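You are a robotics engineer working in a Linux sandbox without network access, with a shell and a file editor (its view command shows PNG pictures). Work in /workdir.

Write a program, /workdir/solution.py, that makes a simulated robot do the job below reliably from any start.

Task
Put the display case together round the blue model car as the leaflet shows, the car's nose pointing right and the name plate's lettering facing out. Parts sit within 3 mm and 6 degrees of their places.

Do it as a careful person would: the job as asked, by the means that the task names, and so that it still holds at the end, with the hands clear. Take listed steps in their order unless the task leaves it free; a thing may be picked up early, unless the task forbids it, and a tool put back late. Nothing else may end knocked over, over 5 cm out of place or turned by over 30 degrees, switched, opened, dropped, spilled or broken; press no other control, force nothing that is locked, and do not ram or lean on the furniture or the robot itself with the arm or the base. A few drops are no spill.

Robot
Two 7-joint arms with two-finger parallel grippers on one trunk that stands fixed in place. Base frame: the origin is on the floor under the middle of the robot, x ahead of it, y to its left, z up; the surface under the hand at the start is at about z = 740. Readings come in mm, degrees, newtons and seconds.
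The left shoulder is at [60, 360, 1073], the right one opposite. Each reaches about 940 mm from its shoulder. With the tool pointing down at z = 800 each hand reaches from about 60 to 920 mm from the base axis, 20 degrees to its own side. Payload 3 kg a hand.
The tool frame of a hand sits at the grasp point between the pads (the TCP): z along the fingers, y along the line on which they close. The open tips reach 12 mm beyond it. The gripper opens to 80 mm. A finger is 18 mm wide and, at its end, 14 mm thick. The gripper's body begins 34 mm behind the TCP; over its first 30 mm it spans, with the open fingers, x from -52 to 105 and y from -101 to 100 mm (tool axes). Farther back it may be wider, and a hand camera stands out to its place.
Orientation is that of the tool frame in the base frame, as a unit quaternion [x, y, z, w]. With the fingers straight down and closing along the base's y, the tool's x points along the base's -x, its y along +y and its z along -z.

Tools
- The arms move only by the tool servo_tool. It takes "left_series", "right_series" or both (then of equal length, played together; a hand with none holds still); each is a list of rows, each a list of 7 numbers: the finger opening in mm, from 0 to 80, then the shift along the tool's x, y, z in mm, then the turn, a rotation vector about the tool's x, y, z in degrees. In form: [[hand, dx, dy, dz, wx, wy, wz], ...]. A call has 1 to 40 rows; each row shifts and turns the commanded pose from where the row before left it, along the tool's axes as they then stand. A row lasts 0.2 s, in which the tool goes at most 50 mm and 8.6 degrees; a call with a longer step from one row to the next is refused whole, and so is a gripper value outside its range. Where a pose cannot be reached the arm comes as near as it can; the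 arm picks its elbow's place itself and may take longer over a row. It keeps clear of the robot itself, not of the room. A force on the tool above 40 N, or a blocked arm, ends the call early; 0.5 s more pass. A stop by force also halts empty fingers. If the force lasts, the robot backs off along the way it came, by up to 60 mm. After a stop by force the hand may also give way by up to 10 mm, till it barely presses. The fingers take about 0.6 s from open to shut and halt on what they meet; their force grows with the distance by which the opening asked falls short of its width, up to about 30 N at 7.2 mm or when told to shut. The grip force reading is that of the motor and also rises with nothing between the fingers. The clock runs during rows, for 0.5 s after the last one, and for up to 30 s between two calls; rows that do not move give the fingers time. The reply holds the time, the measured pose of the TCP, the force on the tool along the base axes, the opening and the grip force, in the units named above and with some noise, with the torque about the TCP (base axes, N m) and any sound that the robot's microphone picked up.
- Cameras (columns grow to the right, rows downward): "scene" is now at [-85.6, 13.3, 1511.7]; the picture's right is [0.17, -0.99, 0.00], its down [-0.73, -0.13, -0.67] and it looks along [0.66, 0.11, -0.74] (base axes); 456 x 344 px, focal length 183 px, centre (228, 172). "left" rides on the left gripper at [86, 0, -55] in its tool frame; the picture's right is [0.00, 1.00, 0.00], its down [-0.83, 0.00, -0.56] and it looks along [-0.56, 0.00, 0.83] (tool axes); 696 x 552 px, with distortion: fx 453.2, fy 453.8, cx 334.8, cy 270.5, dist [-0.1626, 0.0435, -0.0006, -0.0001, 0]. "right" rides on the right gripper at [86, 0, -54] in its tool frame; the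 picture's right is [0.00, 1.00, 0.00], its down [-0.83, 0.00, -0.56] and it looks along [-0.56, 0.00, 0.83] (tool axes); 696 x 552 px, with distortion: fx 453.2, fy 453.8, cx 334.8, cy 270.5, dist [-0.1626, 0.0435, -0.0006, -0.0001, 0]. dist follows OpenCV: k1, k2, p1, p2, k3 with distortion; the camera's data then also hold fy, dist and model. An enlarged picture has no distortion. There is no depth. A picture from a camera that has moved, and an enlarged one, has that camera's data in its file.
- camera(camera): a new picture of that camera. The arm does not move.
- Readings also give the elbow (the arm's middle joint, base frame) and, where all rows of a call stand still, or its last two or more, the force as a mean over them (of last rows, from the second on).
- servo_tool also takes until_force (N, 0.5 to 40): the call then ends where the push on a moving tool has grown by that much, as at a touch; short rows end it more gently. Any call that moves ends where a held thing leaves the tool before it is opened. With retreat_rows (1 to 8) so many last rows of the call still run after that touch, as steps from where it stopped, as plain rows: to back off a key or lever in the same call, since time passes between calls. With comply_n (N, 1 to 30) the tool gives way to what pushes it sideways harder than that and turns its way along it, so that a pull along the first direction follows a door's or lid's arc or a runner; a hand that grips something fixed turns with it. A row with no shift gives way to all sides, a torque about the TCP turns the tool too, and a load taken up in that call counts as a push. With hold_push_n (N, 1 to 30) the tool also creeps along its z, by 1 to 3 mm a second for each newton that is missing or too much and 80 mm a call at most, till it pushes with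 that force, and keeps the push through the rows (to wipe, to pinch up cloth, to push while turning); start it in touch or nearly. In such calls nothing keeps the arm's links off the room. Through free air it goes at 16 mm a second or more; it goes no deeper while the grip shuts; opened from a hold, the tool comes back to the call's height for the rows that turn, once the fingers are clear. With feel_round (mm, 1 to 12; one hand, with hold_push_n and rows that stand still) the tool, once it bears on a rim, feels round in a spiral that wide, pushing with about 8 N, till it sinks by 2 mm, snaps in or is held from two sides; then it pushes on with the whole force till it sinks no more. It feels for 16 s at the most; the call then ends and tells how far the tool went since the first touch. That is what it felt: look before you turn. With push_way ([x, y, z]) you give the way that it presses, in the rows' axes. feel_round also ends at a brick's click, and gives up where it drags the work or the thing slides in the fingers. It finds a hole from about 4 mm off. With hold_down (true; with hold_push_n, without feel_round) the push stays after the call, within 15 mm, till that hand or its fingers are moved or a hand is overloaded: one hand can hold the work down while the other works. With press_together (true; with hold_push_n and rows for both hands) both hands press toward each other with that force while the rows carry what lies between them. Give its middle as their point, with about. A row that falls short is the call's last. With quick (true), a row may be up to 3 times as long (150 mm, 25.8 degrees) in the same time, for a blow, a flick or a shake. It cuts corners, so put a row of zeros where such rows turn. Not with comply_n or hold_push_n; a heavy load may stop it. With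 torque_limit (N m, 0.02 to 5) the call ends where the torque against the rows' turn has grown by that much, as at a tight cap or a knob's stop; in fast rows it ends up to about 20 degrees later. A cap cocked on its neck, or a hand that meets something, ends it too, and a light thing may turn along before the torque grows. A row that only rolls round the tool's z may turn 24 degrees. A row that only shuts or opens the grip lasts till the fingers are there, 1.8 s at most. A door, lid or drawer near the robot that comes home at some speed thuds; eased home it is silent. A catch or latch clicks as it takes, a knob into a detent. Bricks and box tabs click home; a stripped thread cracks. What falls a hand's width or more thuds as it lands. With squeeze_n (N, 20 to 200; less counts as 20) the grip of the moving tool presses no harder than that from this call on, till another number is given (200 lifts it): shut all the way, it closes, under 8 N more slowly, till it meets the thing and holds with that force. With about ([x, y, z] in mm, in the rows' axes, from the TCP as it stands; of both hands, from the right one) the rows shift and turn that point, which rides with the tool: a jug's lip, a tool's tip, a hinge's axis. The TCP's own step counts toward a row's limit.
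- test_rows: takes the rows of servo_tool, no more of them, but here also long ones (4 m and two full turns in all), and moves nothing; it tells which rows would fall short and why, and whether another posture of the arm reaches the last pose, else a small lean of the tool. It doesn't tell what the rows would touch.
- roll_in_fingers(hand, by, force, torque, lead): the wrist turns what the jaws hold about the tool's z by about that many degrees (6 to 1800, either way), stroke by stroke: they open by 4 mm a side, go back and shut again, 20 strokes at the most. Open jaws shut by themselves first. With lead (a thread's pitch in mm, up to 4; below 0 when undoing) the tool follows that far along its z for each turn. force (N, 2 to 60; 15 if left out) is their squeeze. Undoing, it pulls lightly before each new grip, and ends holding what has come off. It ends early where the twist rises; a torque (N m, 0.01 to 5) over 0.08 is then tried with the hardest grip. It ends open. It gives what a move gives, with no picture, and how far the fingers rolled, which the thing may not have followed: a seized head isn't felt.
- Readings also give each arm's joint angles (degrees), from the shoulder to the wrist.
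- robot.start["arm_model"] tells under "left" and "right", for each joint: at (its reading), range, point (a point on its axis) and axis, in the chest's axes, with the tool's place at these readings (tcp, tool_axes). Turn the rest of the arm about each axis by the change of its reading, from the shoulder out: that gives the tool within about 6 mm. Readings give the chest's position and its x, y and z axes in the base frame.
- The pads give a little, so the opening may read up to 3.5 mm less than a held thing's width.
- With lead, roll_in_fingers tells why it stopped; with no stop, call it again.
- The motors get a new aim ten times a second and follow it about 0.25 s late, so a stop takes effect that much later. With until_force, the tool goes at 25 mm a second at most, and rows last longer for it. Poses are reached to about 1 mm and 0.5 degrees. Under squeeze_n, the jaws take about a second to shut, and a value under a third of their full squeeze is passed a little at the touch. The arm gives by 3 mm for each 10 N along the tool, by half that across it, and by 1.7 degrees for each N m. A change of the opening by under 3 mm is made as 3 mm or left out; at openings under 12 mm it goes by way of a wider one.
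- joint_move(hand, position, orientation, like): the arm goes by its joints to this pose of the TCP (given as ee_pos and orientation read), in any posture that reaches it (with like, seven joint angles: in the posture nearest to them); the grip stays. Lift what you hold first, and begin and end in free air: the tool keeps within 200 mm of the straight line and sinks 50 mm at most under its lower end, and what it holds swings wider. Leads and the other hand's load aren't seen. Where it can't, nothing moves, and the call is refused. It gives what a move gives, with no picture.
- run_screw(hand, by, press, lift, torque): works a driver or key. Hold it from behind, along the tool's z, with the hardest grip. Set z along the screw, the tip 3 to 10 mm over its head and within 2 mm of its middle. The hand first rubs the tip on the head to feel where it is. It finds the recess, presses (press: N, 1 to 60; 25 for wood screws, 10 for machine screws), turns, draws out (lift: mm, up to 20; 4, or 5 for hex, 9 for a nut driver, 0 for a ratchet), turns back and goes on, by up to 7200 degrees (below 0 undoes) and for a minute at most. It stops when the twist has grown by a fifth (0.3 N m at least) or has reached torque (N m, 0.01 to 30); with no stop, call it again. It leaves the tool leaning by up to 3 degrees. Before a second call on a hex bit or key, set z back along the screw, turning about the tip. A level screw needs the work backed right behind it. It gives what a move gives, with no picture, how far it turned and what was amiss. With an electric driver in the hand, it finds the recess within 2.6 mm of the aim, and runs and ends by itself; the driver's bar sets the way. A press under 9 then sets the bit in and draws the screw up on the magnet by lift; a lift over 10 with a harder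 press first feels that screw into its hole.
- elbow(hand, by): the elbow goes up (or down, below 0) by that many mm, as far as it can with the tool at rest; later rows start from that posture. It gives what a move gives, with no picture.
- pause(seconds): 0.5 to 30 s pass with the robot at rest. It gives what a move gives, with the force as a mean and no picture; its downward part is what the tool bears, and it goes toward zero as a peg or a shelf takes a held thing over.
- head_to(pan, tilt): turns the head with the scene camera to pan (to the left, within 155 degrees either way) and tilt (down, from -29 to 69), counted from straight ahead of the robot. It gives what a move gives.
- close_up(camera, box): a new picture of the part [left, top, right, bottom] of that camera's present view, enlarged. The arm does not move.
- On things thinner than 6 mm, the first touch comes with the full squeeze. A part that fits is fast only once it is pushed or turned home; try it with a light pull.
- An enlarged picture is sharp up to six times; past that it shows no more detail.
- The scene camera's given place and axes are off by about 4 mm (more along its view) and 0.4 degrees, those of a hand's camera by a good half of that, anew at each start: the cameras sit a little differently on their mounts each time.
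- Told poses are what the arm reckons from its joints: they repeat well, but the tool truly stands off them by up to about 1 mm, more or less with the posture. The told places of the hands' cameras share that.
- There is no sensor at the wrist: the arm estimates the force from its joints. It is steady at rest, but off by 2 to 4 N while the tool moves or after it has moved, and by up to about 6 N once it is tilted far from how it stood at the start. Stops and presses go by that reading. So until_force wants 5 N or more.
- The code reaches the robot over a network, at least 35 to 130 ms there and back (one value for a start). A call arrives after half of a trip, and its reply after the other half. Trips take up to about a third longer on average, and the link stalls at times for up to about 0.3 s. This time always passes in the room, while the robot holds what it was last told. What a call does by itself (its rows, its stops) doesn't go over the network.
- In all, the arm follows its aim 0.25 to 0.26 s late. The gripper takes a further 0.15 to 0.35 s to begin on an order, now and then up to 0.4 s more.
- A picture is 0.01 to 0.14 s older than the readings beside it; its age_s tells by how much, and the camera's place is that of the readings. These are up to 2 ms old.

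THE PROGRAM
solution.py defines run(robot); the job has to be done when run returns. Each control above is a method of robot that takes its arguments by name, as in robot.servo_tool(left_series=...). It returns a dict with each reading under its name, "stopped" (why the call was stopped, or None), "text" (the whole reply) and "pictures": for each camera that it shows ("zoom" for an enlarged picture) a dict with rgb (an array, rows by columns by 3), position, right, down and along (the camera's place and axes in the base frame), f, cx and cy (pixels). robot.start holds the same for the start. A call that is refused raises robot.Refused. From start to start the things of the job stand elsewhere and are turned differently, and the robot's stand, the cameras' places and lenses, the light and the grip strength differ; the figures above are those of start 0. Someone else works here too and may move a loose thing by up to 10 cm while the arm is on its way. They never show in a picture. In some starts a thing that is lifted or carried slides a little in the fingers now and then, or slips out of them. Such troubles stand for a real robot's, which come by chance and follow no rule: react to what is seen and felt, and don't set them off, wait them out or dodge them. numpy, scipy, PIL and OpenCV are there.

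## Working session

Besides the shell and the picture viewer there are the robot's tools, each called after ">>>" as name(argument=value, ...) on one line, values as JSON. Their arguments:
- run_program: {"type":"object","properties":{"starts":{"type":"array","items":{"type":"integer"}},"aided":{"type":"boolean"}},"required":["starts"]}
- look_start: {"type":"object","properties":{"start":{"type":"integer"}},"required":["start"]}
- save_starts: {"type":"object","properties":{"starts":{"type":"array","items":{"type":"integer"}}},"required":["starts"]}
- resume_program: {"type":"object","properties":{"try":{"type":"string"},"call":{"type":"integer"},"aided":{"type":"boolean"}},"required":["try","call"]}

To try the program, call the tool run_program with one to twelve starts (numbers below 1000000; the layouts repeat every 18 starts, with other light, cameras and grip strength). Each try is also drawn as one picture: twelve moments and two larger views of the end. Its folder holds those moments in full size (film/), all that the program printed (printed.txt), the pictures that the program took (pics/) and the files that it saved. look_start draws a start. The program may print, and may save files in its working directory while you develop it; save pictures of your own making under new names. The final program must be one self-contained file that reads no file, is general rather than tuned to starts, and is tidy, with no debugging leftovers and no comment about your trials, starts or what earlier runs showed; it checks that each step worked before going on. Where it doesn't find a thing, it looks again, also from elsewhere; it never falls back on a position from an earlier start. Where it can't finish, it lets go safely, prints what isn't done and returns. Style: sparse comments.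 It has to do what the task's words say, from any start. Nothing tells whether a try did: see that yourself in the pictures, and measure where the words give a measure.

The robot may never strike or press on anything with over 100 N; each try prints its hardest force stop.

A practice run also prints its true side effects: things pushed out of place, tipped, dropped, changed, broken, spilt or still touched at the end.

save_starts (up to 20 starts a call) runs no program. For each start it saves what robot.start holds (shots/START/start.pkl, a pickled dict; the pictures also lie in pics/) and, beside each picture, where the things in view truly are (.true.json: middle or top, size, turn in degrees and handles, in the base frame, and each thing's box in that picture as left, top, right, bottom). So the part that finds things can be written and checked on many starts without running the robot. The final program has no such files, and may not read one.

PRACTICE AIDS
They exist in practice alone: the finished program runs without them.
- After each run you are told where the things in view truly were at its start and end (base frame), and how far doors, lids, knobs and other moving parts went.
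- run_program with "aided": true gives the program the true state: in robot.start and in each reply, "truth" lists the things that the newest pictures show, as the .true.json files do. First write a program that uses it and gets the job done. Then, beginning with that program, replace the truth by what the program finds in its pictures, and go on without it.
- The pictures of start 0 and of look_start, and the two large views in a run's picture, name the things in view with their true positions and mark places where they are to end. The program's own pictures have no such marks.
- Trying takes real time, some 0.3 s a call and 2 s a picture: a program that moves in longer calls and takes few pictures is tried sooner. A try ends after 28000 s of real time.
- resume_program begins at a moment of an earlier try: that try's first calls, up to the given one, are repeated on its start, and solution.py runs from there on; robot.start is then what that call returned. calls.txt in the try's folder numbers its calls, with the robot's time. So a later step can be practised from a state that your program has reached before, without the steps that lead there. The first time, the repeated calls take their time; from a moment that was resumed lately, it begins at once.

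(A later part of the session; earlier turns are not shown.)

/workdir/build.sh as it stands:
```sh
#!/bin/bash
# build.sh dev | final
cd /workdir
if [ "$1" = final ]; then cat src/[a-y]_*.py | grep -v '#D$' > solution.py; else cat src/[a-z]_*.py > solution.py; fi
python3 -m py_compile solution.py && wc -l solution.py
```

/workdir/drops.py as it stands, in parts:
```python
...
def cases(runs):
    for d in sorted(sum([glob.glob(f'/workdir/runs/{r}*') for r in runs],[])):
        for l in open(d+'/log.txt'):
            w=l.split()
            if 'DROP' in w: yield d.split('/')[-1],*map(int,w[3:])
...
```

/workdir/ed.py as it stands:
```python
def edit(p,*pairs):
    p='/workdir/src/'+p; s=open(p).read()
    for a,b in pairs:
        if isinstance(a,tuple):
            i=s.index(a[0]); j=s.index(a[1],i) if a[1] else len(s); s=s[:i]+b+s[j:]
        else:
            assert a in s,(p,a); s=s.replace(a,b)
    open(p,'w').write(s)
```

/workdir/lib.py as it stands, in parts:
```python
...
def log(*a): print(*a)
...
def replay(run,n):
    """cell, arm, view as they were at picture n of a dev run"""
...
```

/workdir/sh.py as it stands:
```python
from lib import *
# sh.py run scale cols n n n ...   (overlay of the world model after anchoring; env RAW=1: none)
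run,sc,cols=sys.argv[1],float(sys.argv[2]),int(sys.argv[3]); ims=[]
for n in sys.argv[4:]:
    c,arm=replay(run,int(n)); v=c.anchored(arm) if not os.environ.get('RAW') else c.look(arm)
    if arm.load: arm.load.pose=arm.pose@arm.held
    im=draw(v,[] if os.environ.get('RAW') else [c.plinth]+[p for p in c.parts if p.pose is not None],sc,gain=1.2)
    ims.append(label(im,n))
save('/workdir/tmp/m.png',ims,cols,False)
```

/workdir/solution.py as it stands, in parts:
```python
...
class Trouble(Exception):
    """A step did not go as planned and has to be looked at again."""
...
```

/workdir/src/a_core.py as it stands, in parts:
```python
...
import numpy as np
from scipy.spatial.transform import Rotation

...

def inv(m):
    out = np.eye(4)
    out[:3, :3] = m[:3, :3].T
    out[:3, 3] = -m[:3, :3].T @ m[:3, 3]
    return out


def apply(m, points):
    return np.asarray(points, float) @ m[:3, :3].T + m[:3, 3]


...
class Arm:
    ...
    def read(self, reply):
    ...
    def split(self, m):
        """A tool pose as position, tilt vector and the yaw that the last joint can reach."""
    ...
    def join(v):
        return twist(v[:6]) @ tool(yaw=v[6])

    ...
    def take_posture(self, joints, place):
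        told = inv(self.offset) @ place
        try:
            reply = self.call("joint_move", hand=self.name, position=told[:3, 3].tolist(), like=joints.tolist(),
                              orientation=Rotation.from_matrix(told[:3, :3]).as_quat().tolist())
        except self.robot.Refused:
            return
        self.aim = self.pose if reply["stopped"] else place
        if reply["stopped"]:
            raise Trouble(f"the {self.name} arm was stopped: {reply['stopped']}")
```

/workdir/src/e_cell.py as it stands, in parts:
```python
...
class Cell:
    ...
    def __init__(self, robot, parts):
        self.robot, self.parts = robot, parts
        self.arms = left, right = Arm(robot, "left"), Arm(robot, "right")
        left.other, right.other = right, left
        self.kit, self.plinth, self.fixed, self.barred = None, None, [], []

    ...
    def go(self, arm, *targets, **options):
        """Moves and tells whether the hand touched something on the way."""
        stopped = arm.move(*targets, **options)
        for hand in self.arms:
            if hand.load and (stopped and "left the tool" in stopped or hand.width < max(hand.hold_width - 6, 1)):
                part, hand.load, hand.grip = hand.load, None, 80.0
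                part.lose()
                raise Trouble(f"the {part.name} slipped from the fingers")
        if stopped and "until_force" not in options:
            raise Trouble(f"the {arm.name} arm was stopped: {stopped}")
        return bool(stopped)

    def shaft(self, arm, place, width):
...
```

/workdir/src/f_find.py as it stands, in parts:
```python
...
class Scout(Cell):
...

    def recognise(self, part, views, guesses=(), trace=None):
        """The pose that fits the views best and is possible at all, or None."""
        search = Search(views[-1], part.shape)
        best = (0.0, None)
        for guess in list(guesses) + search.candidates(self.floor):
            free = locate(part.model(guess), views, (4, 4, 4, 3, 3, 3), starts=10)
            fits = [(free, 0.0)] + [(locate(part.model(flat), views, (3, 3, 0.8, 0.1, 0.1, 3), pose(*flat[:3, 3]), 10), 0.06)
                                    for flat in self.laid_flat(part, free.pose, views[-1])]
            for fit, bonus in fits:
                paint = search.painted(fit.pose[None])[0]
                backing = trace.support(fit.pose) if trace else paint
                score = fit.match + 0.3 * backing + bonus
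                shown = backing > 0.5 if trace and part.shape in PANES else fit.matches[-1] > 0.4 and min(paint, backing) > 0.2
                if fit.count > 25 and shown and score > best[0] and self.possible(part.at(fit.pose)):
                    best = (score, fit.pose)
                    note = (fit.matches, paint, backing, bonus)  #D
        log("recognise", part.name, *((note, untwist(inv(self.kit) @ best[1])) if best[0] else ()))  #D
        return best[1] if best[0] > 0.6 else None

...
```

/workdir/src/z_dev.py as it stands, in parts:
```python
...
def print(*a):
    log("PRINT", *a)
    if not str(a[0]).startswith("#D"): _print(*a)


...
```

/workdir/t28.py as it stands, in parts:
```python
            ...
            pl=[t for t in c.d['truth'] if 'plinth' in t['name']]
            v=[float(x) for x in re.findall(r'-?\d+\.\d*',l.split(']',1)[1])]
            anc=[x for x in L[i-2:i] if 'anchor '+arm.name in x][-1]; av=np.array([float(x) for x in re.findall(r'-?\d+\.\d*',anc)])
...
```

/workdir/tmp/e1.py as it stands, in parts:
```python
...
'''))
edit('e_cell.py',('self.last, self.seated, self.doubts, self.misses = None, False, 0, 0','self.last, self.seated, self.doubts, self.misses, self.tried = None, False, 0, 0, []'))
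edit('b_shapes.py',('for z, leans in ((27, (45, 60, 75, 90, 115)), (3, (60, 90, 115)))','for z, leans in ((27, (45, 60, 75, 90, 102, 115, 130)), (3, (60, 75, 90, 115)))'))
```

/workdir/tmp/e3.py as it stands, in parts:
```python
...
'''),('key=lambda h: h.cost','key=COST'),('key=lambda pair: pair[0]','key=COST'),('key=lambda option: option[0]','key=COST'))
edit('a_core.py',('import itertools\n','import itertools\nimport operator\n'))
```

```bash
cd /workdir; python3 - <<'EOF'
from lib import *
for run,ns in (('033_start3',(40,60,70,75)),('033_start8',(60,90,120)),('031_start0',(60,90,110))):
    for n in ns:
        try: c,a=replay(run,n)
        except IndexError: continue
        R=a.offset[:3,:3]; print(run,n,a.name,'%.1e'%abs(R@R.T-np.eye(3)).max())
from ed import edit
edit('a_core.py',(('def inv(m):','def apply'),''),('from scipy.spatial','from numpy.linalg import inv\nfrom scipy.spatial'))
EOF
cat > ev.py <<'EOF'
import sys,glob,re
# ev.py run [width] : short digest of each start's log
for d in sorted(glob.glob(f'/workdir/runs/{sys.argv[1]}*'),key=lambda s:int(s.split('start')[1])):
    L=open(d+'/log.txt').read().split('\n'); print('==',d.split('/')[-1],[l for l in L if 'END' in l]); lost=False; last=None
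    for l in L:
        nums=[float(x) for x in re.findall(r'-?\d+\.\d*',l)]
        w=l.split()
        if len(w)<3: continue
        k=w[2]; bad=k in('PRINT','nudge','nudged','meeting','touch') or (k=='!!' and 'joint_move' not in l) or (not w[1].startswith('#') and ('Error' in l or 'Refused' in l)) or 'SLID' in l
        if 'slipped from' in l or 'pause' in l: bad=False
        if 'INJECT' in l or 'slipped from' in l: lost=True
        if k=='!!' and 'thud' in l: bad=False
        if k=='FOUND': bad=lost
        if k=='plan': bad=lost and nums[1]>1.4; l=' '.join(w[:8])
        if k=='down': bad=abs(nums[0])>2.5 or max(map(abs,nums[1:3]))>1.5
        if k=='grip': bad=max(map(abs,nums[1:4]))>1.5
        if k=='check': bad=nums[0]<.55 or 1.6<nums[-1]<20
        if k=='anchor': bad=int(w[4])>60 and (nums[0]<.37 or max(map(abs,nums[1:4]))>3.5)
        if k=='recognise': bad=not nums
        if bad and w[2:]!=last: print(' ',' '.join(l.split()).replace('PRINT ','').replace('corner ','')[:int(sys.argv[2]) if len(sys.argv)>2 else 130]); last=w[2:]
EOF
python3 ev.py 033 120
```

```text
033_start3 40 left 4.1e-07
033_start3 60 right 8.9e-16
033_start3 70 right 1.8e-15
033_start3 75 left 1.1e-01
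033_start8 60 left 7.6e-06
== 033_start3 [' 364 #75 END elbow -389.90 cpu 60.34']
  76 #13 INJECT name plate 14 [550.3 212.5 838.4]
  105 #18 FOUND name plate [-46. 189. -13.] tilt 0 true 0 err [-0.7 0.8 0.1]
  167 #30 INJECT post 4 [765.36 105.65 851.57]
  190 #35 FOUND post [158. 91. 21.] tilt 0 true 0 err [-0.6 0.3 0.2]
  258 #48 INJECT post 10 [677.01 85.7 952.9 ]
  284 #53 FOUND post [113. 56. 21.] tilt 0 true 0 err [-0.2 0.5 0.3]
  299 #57 anchor left 257 0.78 [ 4.44 2.17 -1.54 0.13 0.21 -0.22] [0.08 0.18 0.4 ]
  328 #66 down True 13.85 [-0.73 -1.56 13.85 -1.85 0.14 0.02] [1.1 0.6 1.3]
  330 #66 the post did not go home
  337 #68 inspect post 287 [0.44 0.43] [ 1.42 1.18 2.11 -0.44 0.48 -0.06] [-0.42 0.23 -0.71] SLID
  340 #70 inspect post 285 [0.42 0.43] [ 1.44 1.18 2.12 -0.48 0.63 0.5 ] [-0.75 0.31 -1.52] SLID
  342 #72 inspect post 292 [0.41 0.37] [ 1.8 0.75 1.92 -0.48 0.61 -0.28] [-0.87 0.62 -0.17] SLID
  344 #74 inspect post 288 [0.4 0.39] [ 1.75 0.84 2.2 -0.47 0.67 0.07] [-0.82 0.76 0.78] SLID
  350 #74 down True 14.13 [-0.13 -1.36 14.13 -2.78 0.55 0.01] [ 0.4 -0.6 -0.5]
  352 #74 the post did not go home
  360 #75 anchor left 153 0.35 [-1.21 0.22 1.98 -0.02 0.06 -0.08] [0.37 0.3 0.64]
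  360 #75 the plinth has moved
  Refused: row 1 steps farther than a row can; nothing moved
== 033_start4 [' 564 #108 END elbow -392.10 cpu 88.01']
  77 #13 INJECT name plate 8 [549.2 153.5 838.3]
  104 #18 FOUND name plate [-55. 183. -13.] tilt 0 true 0 err [ 0.5 -0.8 0.1]
  170 #30 INJECT post 7 [745.5 59.1 932.9]
  192 #35 FOUND post [120. 90. 3.] tilt 85 true 85 err [ 0.1 0.2 -0.5]
  192 #35 plan post left 1.24 1.50
  271 #50 INJECT post 11 [681.9 34. 952.9]
  294 #55 FOUND post [109. 59. 21.] tilt 0 true 0 err [ 0.1 -0. 0.4]
  327 #61 anchor left 192 0.77 [ 0.05 -1.86 -5.14 0.13 0.16 -0.09] [0.37 0.16 0.45]
  369 #70 INJECT post 0 [764.9 -95.6 871.4]
  389 #75 FOUND post [158. -60. 21.] tilt 0 true 0 err [0.5 0.7 0.4]
  454 #88 INJECT post 9 [ 597.6 -128.2 952.6]
  479 #93 FOUND post [ 93. -43. 21.] tilt 0 true 0 err [0.8 0.1 0.4]
  507 #98 !! servo_tool right stopped in row 4 (right hand): the held thing left the tool; the commanded pose is now the m
  534 #103 FOUND post [115. -44. 21.] tilt 0 true 0 err [ 0.2 -0.1 0.4]
  560 #108 short left [ 449.89 68.15 1064.13 -18.74 -11. -0. -58.91] [ 445.81 58.26 1065.75 -17.32 -10. -0. -60. ] [ 30. -
  Refused: row 1 steps farther than a row can; nothing moved
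== 033_start8 [' 590 #89 END elbow -396.00 cpu 96.58']
  116 #20 INJECT post 14 [641.9 121.3 932.1]
  144 #25 FOUND post [104. 36. -15.] tilt 90 true 90 err [ 0.2 -0.3 0.1]
  173 #30 INJECT post 10 [596.6 96. 893.4]
  199 #35 FOUND post [146. 90. 0.] tilt 90 true 90 err [ 1.1 0.6 -0.6]
  233 #40 INJECT post 0 [715.6 -43.8 871.3]
  259 #45 FOUND post [158. -60. 21.] tilt 0 true 0 err [0.8 0.4 0.2]
  327 #58 INJECT post 4 [706. 0.8 952.8]
  353 #63 FOUND post [99. 22. -1.] tilt 90 true 90 err [0.5 0.6 0.4]
  353 #63 plan post left 2.24 5.50
  401 #73 nudge post left [661.21 51.72 775.88 0. -0. 0. 0. ] [676.21 25.74 775.88 0. -0. 0. 0. ]
  429 #75 anchor left 481 0.61 [-0.03 0.46 4.41 -0.07 -0.16 0.09] [0.11 0.13 0.24]
  443 #76 nudged [ 0.87 0.33 0.2 -0.11 0.11 0.11] [-4.6 1.2 5.8]
  450 #77 anchor left 355 0.08 [-0.24 -3.11 1.71 -0.09 -0.06 -0.07] [0.42 0.68 0.83]
  454 #78 anchor left 348 0.18 [ 2.85 -0.24 0.32 -0.01 -0.04 0.14] [0.18 0.42 0.71]
  457 #78 short left [617.8 -26.36 953.75 0. -0. 0. 60.38] [618.65 -26.94 962.22 0. -0. 0. 60.08] [ 52.8 43.6 -22.4 92.5 2
  467 #78 !! servo_tool left stopped in row 18 (left hand): the force on the tool passed its limit at 86 N (the readings a
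  470 #78 !! servo_tool left stopped in row 3 (left hand): the force on the tool passed its limit at 41 N (the readings ar
  470 #78 short left [ 550.95 29.3 1284.07 0. -0. 0. 52.24] [571.81 25.74 977.4 0. -0. 0. 0. ] [ 58.4 45. -29.1 104.6 32.7
  472 #78 !! servo_tool left stopped in row 3 (left hand): the force on the tool passed its limit at 51 N (the readings ar
  474 #78 !! servo_tool left stopped in row 3 (left hand): the force on the tool passed its limit at 51 N (the readings ar
  476 #78 !! servo_tool left stopped in row 3 (left hand): the force on the tool passed its limit at 58 N (the readings ar
  477 #78 !! servo_tool left stopped in row 3 (left hand): the force on the tool passed its limit at 51 N (the readings ar
  479 #78 !! servo_tool left stopped in row 3 (left hand): the force on the tool passed its limit at 55 N (the readings ar
  481 #78 !! servo_tool left stopped in row 3 (left hand): the force on the tool passed its limit at 50 N (the readings ar
  481 #78 short left [ 481.09 68.43 2109.14 0. -0. 0. 50.37] [627. 419.68 977.4 -0. 0. 0. -90. ] [ 54.9 39.9 -27.7 113.2 3
  483 #78 !! servo_tool left stopped in row 4 (left hand): the force on the tool passed its limit at 51 N (the readings ar
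  485 #79 anchor right 346 0.22 [ 1.3 0.01 0.09 0. -0.29 -0.86] [0.59 0.75 0.97]
  489 #79 !! servo_tool left stopped in row 4 (left hand): the force on the tool passed its limit at 52 N (the readings ar
  491 #79 !! servo_tool left stopped in row 4 (left hand): the force on the tool passed its limit at 42 N (the readings ar
  496 #80 anchor right 239 0.23 [ 2.52 3.27 0.71 -0.07 0.06 -0.37] [0.77 1.08 1.12]
  498 #80 !! servo_tool left stopped in row 4 (left hand): the force on the tool passed its limit at 51 N (the readings ar
  508 #82 anchor right 206 0.14 [-1.6 0.91 1.07 0.03 0.09 0.05] [0.5 1.13 1.14]
  508 #82 recognise post
  512 #82 !! servo_tool left stopped in row 4 (left hand): the force on the tool passed its limit at 61 N (the readings ar
  526 #84 recognise post
  529 #84 !! servo_tool left stopped in row 4 (left hand): the force on the tool passed its limit at 40 N (the readings ar
  531 #84 !! servo_tool left stopped in row 4 (left hand): the force on the tool passed its limit at 59 N (the readings ar
  533 #84 !! servo_tool left stopped in row 2 (left hand): the force on the tool passed its limit at 40 N (the readings ar
  535 #84 !! servo_tool left stopped in row 4 (left hand): the force on the tool passed its limit at 51 N (the readings ar
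  537 #84 !! servo_tool left stopped in row 4 (left hand): the force on the tool passed its limit at 48 N (the readings ar
  540 #85 anchor right 455 0.25 [-3.76 -1.04 1.32 0.22 -0.23 -0.01] [0.46 0.81 0.84]
  542 #85 !! servo_tool left stopped in row 4 (left hand): the force on the tool passed its limit at 47 N (the readings ar
  546 #86 anchor right 278 0.35 [ 1.74 -2.55 -2.5 -0.13 0.04 -0.06] [0.6 0.77 0.97]
  548 #86 !! servo_tool left stopped in row 4 (left hand): the force on the tool passed its limit at 48 N (the readings ar
  553 #87 recognise post
  556 #87 !! servo_tool left stopped in row 4 (left hand): the force on the tool passed its limit at 63 N (the readings ar
  570 #89 recognise post
  570 #89 FAILURE the post was not found
  570 #89 Stopped: the post was not found
  574 #89 !! servo_tool left stopped in row 4 (left hand): the force on the tool passed its limit at 50 N (the readings ar
  574 #89 the left arm was stopped: stopped in row 4 (left hand): the force on the tool passed its limit at 50 N (the read
  575 #89 !! servo_tool left stopped in row 4 (left hand): the force on the tool passed its limit at 66 N (the readings ar
  575 #89 the left arm was stopped: stopped in row 4 (left hand): the force on the tool passed its limit at 66 N (the read
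  577 #89 !! servo_tool left stopped in row 4 (left hand): the force on the tool passed its limit at 52 N (the readings ar
  577 #89 the left arm was stopped: stopped in row 4 (left hand): the force on the tool passed its limit at 52 N (the read
  579 #89 !! servo_tool left stopped in row 4 (left hand): the force on the tool passed its limit at 52 N (the readings ar
  579 #89 the left arm was stopped: stopped in row 4 (left hand): the force on the tool passed its limit at 52 N (the read
  581 #89 !! servo_tool left stopped in row 4 (left hand): the force on the tool passed its limit at 50 N (the readings ar
  581 #89 the left arm was stopped: stopped in row 4 (left hand): the force on the tool passed its limit at 50 N (the read
  583 #89 !! servo_tool left stopped in row 4 (left hand): the force on the tool passed its limit at 47 N (the readings ar
  583 #89 the left arm was stopped: stopped in row 4 (left hand): the force on the tool passed its limit at 47 N (the read
  585 #89 !! servo_tool left stopped in row 4 (left hand): the force on the tool passed its limit at 42 N (the readings ar
  585 #89 the left arm was stopped: stopped in row 4 (left hand): the force on the tool passed its limit at 42 N (the read
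  590 #89 Not done: post, post, car, long pane, long pane, short pane, short pane, lid, name plate
== 033_start10 [' 340 #60 END elbow -347.00 cpu 54.62']
  70 #13 INJECT name plate 4 [602.2 272.7 837.7]
  99 #18 FOUND name plate [ 3. 210. -13.] tilt 0 true 0 err [ 0.1 -0.5 -0.2]
  172 #30 INJECT post 18 [671.3 175.9 933. ]
  194 #35 FOUND post [200. 118. -16.] tilt 90 true 90 err [-0.9 -0.7 -1. ]
  224 #40 INJECT post 14 [594.1 164.7 892.1]
  247 #45 FOUND post [ 36. 172. -15.] tilt 90 true 90 err [-1. 0.3 -0. ]
  247 #45 plan post left 1.15 3.45
  318 #58 anchor left 196 0.76 [ 0.96 -2.78 -3.97 -0.28 -0.25 -0.27] [0.15 0.28 0.6 ]
  323 #59 anchor left 98 0.76 [ 0.88 0.11 -5.21 -0.09 -0.26 -0.26] [0.52 1.05 0.82]
  331 #60 no clear way for the left hand
  336 #60 INJECT post 5 [708.29 -33.55 891.39]
  340 #60 short left [622.04 16.65 953.71 15.42 -13.1 0. -31.56] [623.12 14.36 960.48 1.62 -1.97 0. -30.01] [ 14.2 20.5 17
  Refused: row 1 steps farther than a row can; nothing moved
```

```bash
cd /workdir; python3 - <<'EOF'
from ed import edit
edit('e_cell.py',('''        if stopped and "until_force" not in options:
            raise Trouble(f"the {arm.name} arm was stopped: {stopped}")
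''','''        if stopped and "until_force" not in options:
            self.bumps += 1
            raise (Trouble if self.bumps < 4 else Failure)(f"the {arm.name} arm was stopped: {stopped}")
'''),('self.kit, self.plinth, self.fixed, self.barred = None, None, [], []','self.kit, self.plinth, self.fixed, self.barred, self.bumps = None, None, [], [], 0'))
EOF
./build.sh dev; cat drop.py >> solution.py
```

```text
1897 solution.py
```

>>> run_program(starts=[8,10,12], aided=true)

```text
start 8: the program ran to its end; ended at 3426 s after 1760 calls; force stops 3, the hardest at 40 N; side effects: case car was dropped, not set down; case pane was dropped, not set down; case lid was dropped, not set down; picture: runs/034_start8/film.png
truly, at the start (base frame, mm): slotted corner post middle [715.0, 105.0, 793.0], turned -90.0 degrees; slotted corner post middle [715.0, 55.0, 793.0], turned -90.0 degrees; slotted corner post middle [715.0, 5.0, 793.0], turned -90.0 degrees; slotted corner post middle [715.0, -45.0, 793.0], turned -90.0 degrees; blue model car middle [566.0, -357.0, 769.0], turned -97.0 degrees; long clear pane middle [590.0, -160.0, 784.0], turned 0.0 degrees; long clear pane middle [590.0, -200.0, 784.0], turned 0.0 degrees; short clear pane middle [702.0, 200.0, 784.0], turned 0.0 degrees; short clear pane middle [702.0, 160.0, 784.0], turned 0.0 degrees; clear case lid middle [501.0, 311.0, 766.0], turned 173.0 degrees; name plate middle [540.0, 183.0, 759.0], turned 0.0 degrees; case plinth middle [557.0, 15.0, 765.0], turned -90.0 degrees; display case project board middle [610.0, 5.0, 754.0], turned -90.0 degrees; display case leaflet middle [911.0, 70.0, 873.0], turned -94.0 degrees
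truly, at the end (base frame, mm): slotted corner post middle [621.0, 125.0, 797.0], turned -90.0 degrees; slotted corner post middle [513.0, 125.0, 797.0], turned 90.0 degrees; slotted corner post middle [513.0, -95.0, 797.0], turned -90.0 degrees; slotted corner post middle [621.0, -95.0, 797.0], turned -180.0 degrees; blue model car middle [567.0, 14.0, 796.0], turned -90.0 degrees; long clear pane middle [621.0, 15.0, 806.0], turned 90.0 degrees; long clear pane middle [590.0, -199.0, 784.0], turned 0.0 degrees; short clear pane middle [567.0, 125.0, 806.0], turned 0.0 degrees; short clear pane middle [567.0, -95.0, 806.0], turned 0.0 degrees; clear case lid middle [567.0, 16.0, 849.0], turned 90.0 degrees; name plate middle [390.0, 26.0, 746.0], turned -18.0 degrees
the name plate slipped from the fingers
FAILURE the name plate could not be brought to its place
the corner post slipped from the fingers
the corner post slipped from the fingers
the corner post slipped from the fingers
the corner post slipped from the fingers
the car slipped from the fingers
the long pane slipped from the fingers
the grip on the long pane failed
the grip on the long pane failed
the grip on the long pane failed
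the fingers met something at the long pane
the fingers met something at the long pane
the fingers met something at the long pane
the fingers met something at the long pane
the fingers met something at the long pane
the fingers met something at the long pane
FAILURE the long pane could not be brought to its place
the fingers met something at the long pane
the grip on the long pane failed
the fingers met something at the long pane
the short pane slipped from the fingers
the short pane slipped from the fingers
the lid slipped from the fingers
Not done: long pane, name plate

start 10: the program ran to its end; ended at 1668 s after 1011 calls; force stops 0; side effects: none; picture: runs/034_start10/film.png
truly, at the start (base frame, mm): slotted corner post middle [765.0, 155.0, 793.0], turned -90.0 degrees; slotted corner post middle [765.0, 105.0, 793.0], turned -90.0 degrees; slotted corner post middle [765.0, 55.0, 793.0], turned -90.0 degrees; slotted corner post middle [765.0, 5.0, 793.0], turned -90.0 degrees; blue model car middle [641.0, -235.0, 774.0], turned 0.0 degrees; long clear pane middle [640.0, -110.0, 784.0], turned 0.0 degrees; long clear pane middle [640.0, -150.0, 784.0], turned 0.0 degrees; short clear pane middle [752.0, 250.0, 784.0], turned 0.0 degrees; short clear pane middle [752.0, 210.0, 784.0], turned 0.0 degrees; clear case lid middle [677.0, 390.0, 766.0], turned -6.0 degrees; name plate middle [609.0, 273.0, 759.0], turned -25.0 degrees; case plinth middle [607.0, 65.0, 765.0], turned -90.0 degrees; display case project board middle [660.0, 55.0, 754.0], turned -90.0 degrees
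truly, at the end (base frame, mm): slotted corner post middle [670.0, 175.0, 797.0], turned -1.0 degrees; slotted corner post middle [562.0, 177.0, 797.0], turned 89.0 degrees; slotted corner post middle [558.0, -43.0, 797.0], turned -91.0 degrees; slotted corner post middle [666.0, -45.0, 797.0], turned -1.0 degrees; blue model car middle [614.0, 66.0, 796.0], turned -91.0 degrees; long clear pane middle [668.0, 65.0, 806.0], turned 89.0 degrees; long clear pane middle [560.0, 67.0, 806.0], turned 89.0 degrees; short clear pane middle [617.0, 176.0, 806.0], turned -1.0 degrees; short clear pane middle [750.0, -41.0, 762.0], turned -104.0 degrees; clear case lid middle [614.0, 66.0, 849.0], turned -91.0 degrees; name plate middle [536.0, 68.0, 781.0], turned -91.0 degrees
the corner post slipped from the fingers
the corner post slipped from the fingers
the corner post slipped from the fingers
the corner post slipped from the fingers
the car slipped from the fingers
the long pane slipped from the fingers
the long pane slipped from the fingers
the short pane slipped from the fingers
the grip on the short pane failed
no clear way for the right hand
FAILURE no way to take hold of the short pane
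the lid slipped from the fingers
the name plate slipped from the fingers
Not done: short pane

start 12: the program ran to its end; ended at 883 s after 471 calls; force stops 0; side effects: none; picture: runs/034_start12/film.png
truly, at the start (base frame, mm): slotted corner post middle [715.0, 105.0, 793.0], turned -90.0 degrees; slotted corner post middle [715.0, 55.0, 793.0], turned -90.0 degrees; slotted corner post middle [715.0, 5.0, 793.0], turned -90.0 degrees; slotted corner post middle [715.0, -45.0, 793.0], turned -90.0 degrees; blue model car middle [529.0, -310.0, 774.0], turned -146.0 degrees; long clear pane middle [590.0, -160.0, 784.0], turned 0.0 degrees; long clear pane middle [590.0, -200.0, 784.0], turned 0.0 degrees; short clear pane middle [702.0, 200.0, 784.0], turned 0.0 degrees; short clear pane middle [702.0, 160.0, 784.0], turned 0.0 degrees; clear case lid middle [616.0, 379.0, 765.0], turned 9.0 degrees; name plate middle [465.0, 238.0, 759.0], turned -176.0 degrees; case plinth middle [557.0, 15.0, 765.0], turned -90.0 degrees; display case project board middle [610.0, 5.0, 754.0], turned -90.0 degrees; display case leaflet middle [922.0, -38.0, 873.0], turned -96.0 degrees
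truly, at the end (base frame, mm): slotted corner post middle [621.0, 125.0, 797.0], turned 0.0 degrees; slotted corner post middle [742.0, 46.0, 757.0], turned 173.0 degrees; slotted corner post middle [513.0, -95.0, 797.0], turned -90.0 degrees; slotted corner post middle [621.0, -95.0, 797.0], turned 180.0 degrees; blue model car middle [529.0, -310.0, 774.0], turned -146.0 degrees; long clear pane middle [590.0, -160.0, 784.0], turned 0.0 degrees; long clear pane middle [590.0, -200.0, 784.0], turned 0.0 degrees; short clear pane middle [702.0, 200.0, 784.0], turned 0.0 degrees; short clear pane middle [702.0, 160.0, 784.0], turned 0.0 degrees; clear case lid middle [616.0, 379.0, 765.0], turned 9.0 degrees; name plate middle [465.0, 238.0, 759.0], turned -176.0 degrees
the corner post slipped from the fingers
the corner post slipped from the fingers
the corner post slipped from the fingers
the corner post slipped from the fingers
FAILURE no way to take hold of the corner post
Stopped: no way to take hold of the corner post
Not done: corner post, car, long pane, long pane, short pane, short pane, lid, name plate
```

```bash
cd /workdir; python3 ev.py 034 130 | head -120
```

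```text
== 034_start8 ['3426 #475 END elbow -437.90 cpu 1072.36']
  73 #13 INJECT name plate 6 [473.5 179.4 834.9]
  104 #18 FOUND name plate [-31. 211. -16.] tilt 90 true 90 err [ 0.4 -0. 0.8]
  104 #18 nudge name plate left [526.4 225.97 774.5 0. -0. 0. 60. ] [405.15 155.97 774.5 0. -0. 0. 60. ]
  143 #21 nudged [0.18 0.77 6.7 0.2 0.11 0.1 ] [ 0.6 -0.2 2.1]
  177 #26 FOUND name plate [-110. 165. -16.] tilt 85 true 94 err [ 0. -0.2 1.3]
  177 #26 nudge name plate left [447.02 179.79 774.2 0. -0. 0. 0. ] [407.02 179.79 774.2 0. -0. 0. 0. ]
  236 #29 nudged [-0.58 -0.69 7.1 0. -0.11 0. ] [-0.7 -1.7 2. ]
  266 #34 FOUND name plate [-113. 164. -17.] tilt 85 true 94 err [ 0.2 -0.4 0.7]
  266 #34 nudge name plate left [444.2 179.56 773.64 0. -0. 0. 0. ] [384.2 179.56 773.64 0. -0. 0. 0. ]
  327 #37 nudged [-0.2 -0.16 12.9 0.11 0.11 -0. ] [ 0.3 0. -0.2]
  361 #42 FOUND name plate [-117. 164. -18.] tilt 85 true 94 err [ 0.4 -0.6 0.8]
  361 #42 nudge name plate left [440.38 179.38 772.68 0. -0. 0. -0. ] [405.74 199.38 772.68 0. -0. 0. -0. ]
  422 #45 nudged [-0.16 1.02 5.2 0.23 -0.11 0. ] [ 0.8 -2.9 4.5]
  456 #50 FOUND name plate [-136. 174. -21.] tilt 86 true 93 err [ 0.6 -0.8 -0.4]
  456 #50 nudge name plate left [421.59 189.17 769.4 0. -0. 0. 0. ] [386.95 209.17 769.4 0. -0. 0. 0. ]
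  507 #53 !! servo_tool left stopped in row 4 (left hand): the force on the tool passed its limit at 40 N (the readings are from aft
  507 #53 nudged [-27.95 -16.97 0.9 0.11 0.11 0.23] [-0.9 0.4 2.3]
  543 #58 FOUND name plate [-137. 174. -21.] tilt 86 true 93 err [ 0.4 -1. -0.6]
  543 #58 nudge name plate left [420.39 189.03 769.21 0. -0. 0. 0. ] [390.39 189.03 769.21 0. -0. 0. 18. ]
  606 #61 nudged [ 0.22 0.25 6.3 -0.02 0.11 0.05] [-0.6 -0.6 1.6]
  646 #66 FOUND name plate [-147. 175. -26.] tilt 90 true 90 err [ 1.1 -0.6 0.2]
  646 #66 nudge name plate left [410.11 190.41 763.98 0. -0. 0. 0. ] [390.11 155.77 763.98 0. -0. 0. 0. ]
  701 #69 !! servo_tool left stopped in row 15 (left hand): the force on the tool passed its limit at 40 N (the readings are from af
  704 #69 nudged [ 0.21 0.23 0.4 -0. 0. -0.23] [1.4 0.9 3.8]
  736 #74 FOUND name plate [-168. 142. -26.] tilt 90 true 90 err [0.3 0.1 0.4]
  736 #74 nudge name plate left [389.27 157.13 764.13 0. -0. 0. 0. ] [389.27 137.13 764.13 0. -0. 0. 0. ]
  795 #77 nudged [0.17 0.27 0.1 0. 0. 0.11] [-0.1 1.6 6.3]
  830 #82 FOUND name plate [-169. 124. -26.] tilt 90 true 90 err [ 0.6 -0.2 0.3]
  830 #82 nudge name plate left [388.63 138.85 764.1 0. -0. 0. 0. ] [388.63 118.85 764.1 0. -0. 0. 0. ]
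  886 #85 !! servo_tool left stopped in row 13 (left hand): the force on the tool passed its limit at 40 N (the readings are from af
  888 #85 nudged [-0.37 -0.15 0.3 -0.11 0. -0.11] [-1.2 1.5 2.4]
  918 #90 FOUND name plate [-169. 106. -26.] tilt 90 true 90 err [ 0.8 -0.3 0.4]
  918 #90 nudge name plate left [388.77 120.67 764.19 0. -0. 0. -0. ] [388.77 100.67 764.19 0. -0. 0. 0. ]
  977 #93 nudged [-0.53 0.43 0. -0.23 -0.11 -0. ] [-1.4 1.8 8.4]
  1012 #98 FOUND name plate [-168. 87. -26.] tilt 90 true 90 err [0.5 0. 0.3]
  1012 #98 nudge name plate left [389.54 102.05 764.09 0. -0. 0. 0. ] [389.54 82.05 764.09 0. -0. 0. -0. ]
  1069 #101 nudged [-0.76 0.85 -0.3 -0.11 -0.11 0.11] [-1.1 2.3 6. ]
  1101 #106 FOUND name plate [-167. 69. -26.] tilt 90 true 90 err [1.1 0.1 0.4]
  1101 #106 nudge name plate left [390.12 84.14 764.11 0. -0. 0. 0. ] [390.12 64.14 764.11 0. -0. 0. -0. ]
  1159 #109 nudged [ 0.42 0.46 0.2 0.23 0. -0.11] [-0.5 0. 3.7]
  1191 #114 FOUND name plate [-168. 49. -26.] tilt 90 true 90 err [ 0.9 -0.6 0.5]
  1191 #114 nudge name plate left [388.91 64.35 764.24 0. -0. 0. 0. ] [388.91 44.35 764.24 0. -0. 0. 0. ]
  1247 #117 nudged [-0.79 -0.75 0.1 -0. -0.11 0. ] [ 0.1 -0.8 5.4]
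  1293 #125 FOUND name plate [-167. 32. -27.] tilt 90 true 90 err [ 1.2 1.7 -1.1]
  1293 #125 nudge name plate left [390.17 46.73 762.67 0. -0. 0. 0. ] [390.17 26.73 762.67 0. -0. 0. 0. ]
  1345 #128 nudged [-0.63 -0.43 0.1 0.11 0. -0.34] [-2.6 -0.6 4.8]
  1349 #128 FAILURE the name plate could not be brought to its place
  1377 #133 INJECT post 16 [628.7 123.8 932.1]
  1400 #138 FOUND post [ 95. 103. 21.] tilt 0 true 0 err [-0. 0.1 0.6]
  1436 #143 !! servo_tool right None ['right hand out of reach, approached as far as the arm can: row 12 (row 12: the arm would meet
  1484 #153 INJECT post 9 [637.1 82.7 952.1]
  1511 #158 FOUND post [167. 73. 1.] tilt 90 true 90 err [0.3 0.6 0.7]
  1547 #163 INJECT post 11 [653. -77.5 893.8]
  1570 #168 FOUND post [113. -85. 21.] tilt 0 true 0 err [ 0.7 -0.3 0.5]
  1646 #183 INJECT post 3 [714.7 4.9 953. ]
  1673 #188 FOUND post [158. -10. 21.] tilt 0 true 0 err [0.6 0.5 0.5]
  1720 #198 check 127 0.47 [-1.52 -0.38 0.57 -0.3 -0.54 -0.66] 1.67
  1720 #198 nudge post left [ 724.74 100.23 795.95 15. 0. 0. -150. ] [660.72 59.02 795.95 -0. 15. 0. -60. ]
  1759 #201 nudged [-0.11 2.75 9.18 -0.11 -0.06 0.26] [-2.4 0.9 7.6]
  1789 #206 FOUND post [108. 52. -15.] tilt 90 true 90 err [ 0.5 -0.5 0.5]
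  1789 #206 nudge post right [665.54 67.5 776.2 0. -0. 0. 90. ] [669.29 73.99 776.2 0. 0. 0. 120. ]
  1827 #209 nudged [ 0.79 0.21 0. -0.06 -0.1 0. ] [-1. -4.7 5.9]
  1857 #214 FOUND post [110. 52. -15.] tilt 90 true 90 err [-0.1 -0.4 0.4]
  1857 #214 nudge post right [667.87 67.62 776.11 0. -0. 0. 90. ] [667.87 27.62 776.11 0. 0. 0. 114. ]
  1887 #217 nudged [-0.84 -1.5 0.1 0.16 0.03 0.01] [1.4 0. 6.2]
  1915 #222 FOUND post [113. 13. -15.] tilt 90 true 90 err [ 0.5 -0.6 0.4]
  1915 #222 plan post left 1.72 5.80
  1955 #227 meeting left [520. 14.23 965.16 -45. -0. -0. -90. ] [520. -14.23 979.46 45. 0. 0. 90. ] [ 9.8 9.1 21.7 130.4 69.7 36.9 -
  2035 #240 INJECT car 5 [ 566.3 -321.4 925.4]
  2063 #245 FOUND car [ 14. -375. -4.] tilt 5 true 5 err [-0.3 -1. -0.7]
  2144 #258 INJECT long pane 6 [ 594.4 -132.9 946.9]
  2175 #263 recognise long pane
  2181 #264 FOUND long pane [ 36. -194. 22.] tilt 45 true 38 err [0.6 1.2 1.6]
  2181 #264 plan long pane right 0.65 6.20
  2216 #269 grip 18.40 [ 0.54 0.93 -2.01 -0.41 -0.16 -0.33]
  2220 #269 the grip on the long pane failed
  2264 #277 FOUND long pane [ 37. -197. 21.] tilt 41 true 38 err [ 0.7 -1.7 0.4]
  2264 #277 plan long pane right 0.44 6.20
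  2304 #282 the grip on the long pane failed
  2327 #286 recognise long pane
  2356 #290 FOUND long pane [ 101. -294. -20.] tilt 90 true 0 err [ 68.9 -79. -31.6]
  2356 #290 plan long pane right 0.99 5.00
  2387 #295 touch [-0.58 0.84 2. 0.03 -0.05 -0.22]
  2390 #295 grip 0.00 [-0.48 0.54 1.9 0.03 -0.05 -0.22]
  2393 #295 the grip on the long pane failed
  2427 #301 FOUND long pane [ 100. -302. -20.] tilt 90 true 0 err [ 68.2 -87. -31.4]
  2456 #306 touch [ -0.68 1.19 -16.42 -0.14 0.02 0.15]
  2458 #306 the fingers met something at the long pane
  2507 #314 FOUND long pane [ 33. -216. 12.] tilt 3 true 3 err [ 0.4 -0.1 0. ]
  2535 #319 touch [ -0.65 0.71 -17.69 -0.11 -0.25 0.05]
  2537 #319 the fingers met something at the long pane
  2592 #327 FOUND long pane [ 33. -216. 12.] tilt 3 true 3 err [ 0.5 -0.1 0. ]
  2623 #332 touch [ -0.6 1.6 -16.18 0.1 0.06 0.14]
  2625 #332 the fingers met something at the long pane
  2655 #336 recognise long pane
  2683 #340 FOUND long pane [ 33. -216. 12.] tilt 3 true 3 err [0.5 0. 0.2]
  2711 #345 touch [ -0.48 1.43 -16.53 0.01 -0.24 0.25]
  2713 #345 the fingers met something at the long pane
  2745 #349 recognise long pane
  2768 #353 FOUND long pane [ 33. -216. 12.] tilt 3 true 3 err [0.3 0.1 0.2]
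  2797 #358 touch [ -0.14 0.95 -17.2 -0.16 -0.13 0. ]
  2798 #358 the fingers met something at the long pane
  2845 #366 FOUND long pane [ 32. -216. 13.] tilt 3 true 3 err [-0. 0. 0.9]
  2877 #371 touch [ -0.4 0.67 -17.28 -0.09 -0.13 -0.15]
  2879 #371 the fingers met something at the long pane
  2879 #371 FAILURE the long pane could not be brought to its place
  2879 #371 plan long pane right 0.96 6.00
  2898 #376 touch [ -0.53 0.46 -20.62 -0.71 -0.3 -0.39]
  2900 #376 the fingers met something at the long pane
  2926 #381 FOUND long pane [ 101. -303. -20.] tilt 90 true 3 err [ 69. -86.1 -31.8]
  2926 #381 plan long pane right 1.04 5.00
  2946 #386 touch [-0.23 0.64 1.83 0. 0.06 0.13]
  2948 #386 grip 0.00 [-0.22 0.74 1.83 0. 0.06 -0.1 ]
  2952 #386 the grip on the long pane failed
  2979 #391 recognise long pane
  2984 #392 FOUND long pane [ 32. -189. 23.] tilt 55 true 0 err [ 0.8 -13.7 11.7]
  2984 #392 plan long pane right 0.40 3.25
  3007 #397 touch [ -0.37 -3.41 -14.75 0.22 -0.57 0.17]
  3009 #397 the fingers met something at the long pane
```

```bash
cd /workdir; python3 ev.py 034 125 | tail -n +121 | cut -c1-125
```

```text
  3028 #401 recognise long pane
  3050 #405 FOUND long pane [ 32. -174. 12.] tilt 0 true 0 err [0.9 0.9 0.3]
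  3134 #420 INJECT short pane 6 [666.7 96.1 947.2]
  3158 #425 FOUND short pane [148. 145. 12.] tilt 0 true 0 err [1.1 0. 0.3]
  3236 #440 INJECT short pane 0 [702.6 201. 873. ]
  3262 #445 FOUND short pane [136. 184. 12.] tilt 0 true 0 err [ 0.5 -0.1 0.3]
  3314 #457 FOUND lid [-56. 296. -7.] tilt 4 true 4 err [ 0.4 -0.5 -0.3]
  3347 #462 INJECT lid 9 [527.9 189. 918.5]
  3375 #467 FOUND lid [-39. 225. 6.] tilt 6 true 6 err [1.2 0.1 0.2]
  3426 #475 Not done: long pane, name plate
== 034_start10 ['1668 #275 END elbow -416.10 cpu 274.21']
  105 #20 INJECT post 4 [763.9 155.7 933.6]
  127 #25 FOUND post [158. 90. 21.] tilt 0 true 0 err [-1.4 0.4 -0. ]
  189 #38 INJECT post 4 [761. 107.1 953.8]
  213 #43 FOUND post [118. 40. 4.] tilt 85 true 85 err [-0.3 -0.4 -0.2]
  213 #43 plan post left 1.22 2.50
  305 #58 INJECT post 5 [754.2 0.2 893. ]
  329 #63 FOUND post [158. -60. 21.] tilt 0 true 0 err [-0.3 1.1 -0. ]
  404 #78 INJECT post 3 [764.7 55.4 952.5]
  428 #83 FOUND post [158. -10. 21.] tilt 0 true 0 err [-0.3 1.1 0. ]
  506 #98 INJECT car 0 [ 644.4 -236.8 852.1]
  538 #103 FOUND car [ 33. -302. 2.] tilt 0 true 0 err [ 1.7 1.4 -0.1]
  608 #116 INJECT long pane 1 [ 640.4 -108.8 910.3]
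  631 #121 FOUND long pane [ 33. -174. 12.] tilt 0 true 0 err [-0. 1. 0.]
  709 #136 INJECT long pane 4 [ 639.87 -149.26 836.08]
  736 #141 FOUND long pane [ 33. -215. 12.] tilt 0 true 0 err [0. 0.6 0.3]
  820 #156 INJECT short pane 10 [650.5 19.5 947. ]
  847 #161 FOUND short pane [116. 98. -4.] tilt 75 true 75 err [-0.6 0.7 -0.3]
  894 #171 nudge short pane left [718.36 193.66 787.19 0. 15. 0. 0. ] [718.36 113.66 787.19 0. 15. 0. -0. ]
  931 #174 nudged [-3.71 1.94 9.05 0.29 -0.3 -0.42] [-1.2 4.4 5. ]
  957 #179 FOUND short pane [120. 33. -11.] tilt 74 true 74 err [-0.3 0.4 -0.5]
  957 #179 nudge short pane left [ 726.81 119.26 776.53 -15. 0. 0. -180. ] [ 726.81 -20.74 776.53 -15. 0. 0. -180. ]
  1004 #182 nudged [-0.11 -1.95 0.93 0.07 0.13 -0.1 ] [-1.9 3.9 5.9]
  1039 #187 FOUND short pane [ 118. -106. -10.] tilt 75 true 74 err [-1. 0.9 0.7]
  1039 #187 plan short pane right 2.22 5.60
  1062 #192 touch [ 0.22 0.02 -0.59 -0.25 -0.22 0.07]
  1069 #192 grip 24.50 [ 0.17 -8.03 -14.43 -0.08 -0.18 0.56]
  1074 #192 the grip on the short pane failed
  1078 #193 anchor right 543 0.29 [-1.88 -0.65 -0.07 -0.24 0.44 0.01] [0.13 0.27 0.38]
  1099 #197 FOUND short pane [ 108. -104. -12.] tilt 77 true 76 err [-1.7 -0.5 0.7]
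  1099 #197 nudge short pane right [723.17 -58.97 776.88 15. 0. 0. 120. ] [723.17 -38.97 776.88 15. 0. 0. 120. ]
  1130 #200 nudged [ 2.86 0.23 -2.04 0.26 -0.24 0.05] [-0.4 -3.7 8.2]
  1163 #205 FOUND short pane [110. -86. -12.] tilt 77 true 76 err [-1.5 -0.2 -0. ]
  1163 #205 nudge short pane right [723.35 -40.69 776.32 15. 0. 0. 120. ] [723.35 -60.69 776.32 15. 0. 0. 120. ]
  1178 #208 anchor right 374 0.45 [ 3.7 2.41 -0.6 -0.06 -0. 0.1 ] [0.09 0.37 0.44]
  1193 #208 nudged [ 0.22 0.19 2.93 0.16 0.06 -0.12] [-1.5 3.2 4.9]
  1208 #211 anchor right 376 0.44 [ 1.58 -0.82 -4.43 0.2 -0.07 0.34] [0.09 0.4 0.42]
  1222 #213 FOUND short pane [113. -98. -11.] tilt 77 true 77 err [-1.5 -0.5 -0.1]
  1222 #213 nudge short pane right [714.75 -62.5 773.71 0. 0. 0. 120. ] [731.09 -80.16 773.71 0. 0. 0. 132. ]
  1252 #216 nudged [-0.6 0.13 1.7 0.21 -0.09 -0.1 ] [-2.3 3.2 7.1]
  1283 #221 FOUND short pane [ 127. -113. -10.] tilt 90 true 90 err [-0.6 -0.6 0.4]
  1283 #221 nudge short pane right [734.39 -47.64 774.68 0. 0. 0. 120. ] [747.73 -47.64 774.68 0. 0. 0. 140. ]
  1317 #224 nudged [-0.76 0.85 0.4 0.21 -0.44 -0.12] [-1.2 0.3 5.6]
  1352 #229 FOUND short pane [ 133. -113. -10.] tilt 90 true 90 err [-1.4 -1.1 0.8]
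  1352 #229 nudge short pane right [739.78 -56.21 777.28 -10.61 -10.61 -0. 150. ] [754.44 -48.95 777.28 -6.34 -13.59 -0. 170.
  1383 #232 nudged [-0.52 1.68 -0.12 -0.2 -0.06 0.28] [-1.7 -2.6 5.2]
  1410 #237 FOUND short pane [ 141. -108. -9.] tilt 89 true 90 err [-1.9 -1.3 0.8]
  1410 #237 nudge short pane right [748.08 -42.3 776.05 0. 0. 0. 120. ] [748.08 -52.3 776.05 0. 0. 0. 160. ]
  1428 #240 no clear way for the right hand
  1428 #240 FAILURE no way to take hold of the short pane
  1486 #245 INJECT lid 9 [650.7 254.8 919.2]
  1511 #250 FOUND lid [ 58. 266. 2.] tilt 6 true 6 err [-1.4 -1.7 -0.7]
  1525 #253 anchor left 302 0.62 [ 3.79 1.31 -0.35 0.07 0.01 -0.24] [0.25 0.11 0.38]
  1554 #258 plan name plate left 0.64 4.10
  1584 #263 INJECT name plate 0 [538.88 263.59 780.23]
  1616 #268 FOUND name plate [-64. 205. -13.] tilt 0 true 0 err [-2.5 -1. 0.1]
  1616 #268 plan name plate left 0.60 4.10
  1668 #275 Not done: short pane
== 034_start12 [' 883 #127 END elbow -367.10 cpu 309.66']
  68 #13 INJECT post 2 [714.9 105.3 925.8]
  94 #18 FOUND post [158. 90. 21.] tilt 0 true 0 err [ 0.3 -0.3 0.6]
  154 #31 INJECT post 7 [668.3 71. 953.3]
  177 #36 FOUND post [233. 39. -21.] tilt 82 true 98 err [-0.5 -2.1 -2.6]
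  210 #41 INJECT post 1 [714.8 -43.1 887.6]
  234 #46 FOUND post [157. -60. 21.] tilt 0 true 0 err [-0.3 0. 0.4]
  298 #59 !! servo_tool left stopped in row 4 (left hand): the held thing left the tool; the commanded pose is now the measur
  299 #59 INJECT post 11 [714.3 5. 927.4]
  320 #64 recognise post
  342 #69 FOUND post [157. -9. 22.] tilt 0 true 0 err [-0.3 1.3 1. ]
  389 #79 nudge post left [773.57 48.56 778.95 -0. -30. -0. -30. ] [772.31 33.94 778.95 19.28 -22.98 0. 10. ]
  439 #82 nudged [-0.27 -0.43 3.24 -0.07 -0.22 -0.11] [0.6 2.9 6. ]
  466 #87 FOUND post [225. 46. -18.] tilt 81 true 99 err [ 0. -0.5 0.4]
  466 #87 nudge post left [771.11 48.96 782.5 -0. -30. -0. -30. ] [768.38 21.79 782.5 19.28 -22.98 0. 10. ]
  513 #90 nudged [-1.25 0.42 1.55 0.37 -0.12 0.28] [1.7 3.3 6.8]
  540 #95 FOUND post [206. 42. -24.] tilt 89 true 90 err [ 5.6 -5.6 -8.8]
  540 #95 nudge post left [767.21 20.93 771.15 -10.61 -10.61 -0. 0. ] [767.21 40.93 771.15 -10.61 -10.61 -0. 0. ]
  592 #98 nudged [-0.32 -2.56 0.65 0.1 -0.19 0.12] [ 0.5 -4.3 5.2]
  621 #103 FOUND post [200. 67. -14.] tilt 90 true 90 err [0.3 0.6 0.8]
  621 #103 nudge post left [755.84 56.56 776.46 0. -0. 0. 0. ] [740.84 30.58 776.46 0. -0. 0. 0. ]
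  669 #106 nudged [-1.16 1.22 0. -0.11 0. 0.11] [0.5 4.6 5.5]
  693 #111 FOUND post [187. 43. -15.] tilt 90 true 90 err [1. 0.1 0.2]
  693 #111 nudge post left [742.14 22.66 778.87 -15. -0. -0. 0. ] [762.14 22.66 778.87 -15. -0. -0. 0. ]
  742 #114 nudged [ 0.74 -1.24 0.23 0.06 0.1 -0.13] [-4.2 -0.8 7. ]
  764 #118 recognise post
  768 #119 FOUND post [202. 41. -15.] tilt 90 true 90 err [0.6 0.5 0.5]
  768 #119 nudge post left [757.94 21.01 779.11 -15. -0. -0. 0. ] [740.62 11.01 779.11 -15. -0. -0. 0. ]
  818 #122 nudged [-0.78 -0.3 0.08 -0.18 -0.11 0.01] [-1.8 0.4 5.9]
  848 #127 FOUND post [184. 30. -15.] tilt 90 true 90 err [-0.3 -0.2 0.6]
  848 #127 FAILURE no way to take hold of the post
  848 #127 Stopped: no way to take hold of the post
  883 #127 Not done: post, car, long pane, long pane, short pane, short pane, lid, name plate
```

```bash
cd /workdir; RAW=1 python3 sh.py 034_start8 0.75 3 18 263 264 290 314 392
```

```text
(no output)
```

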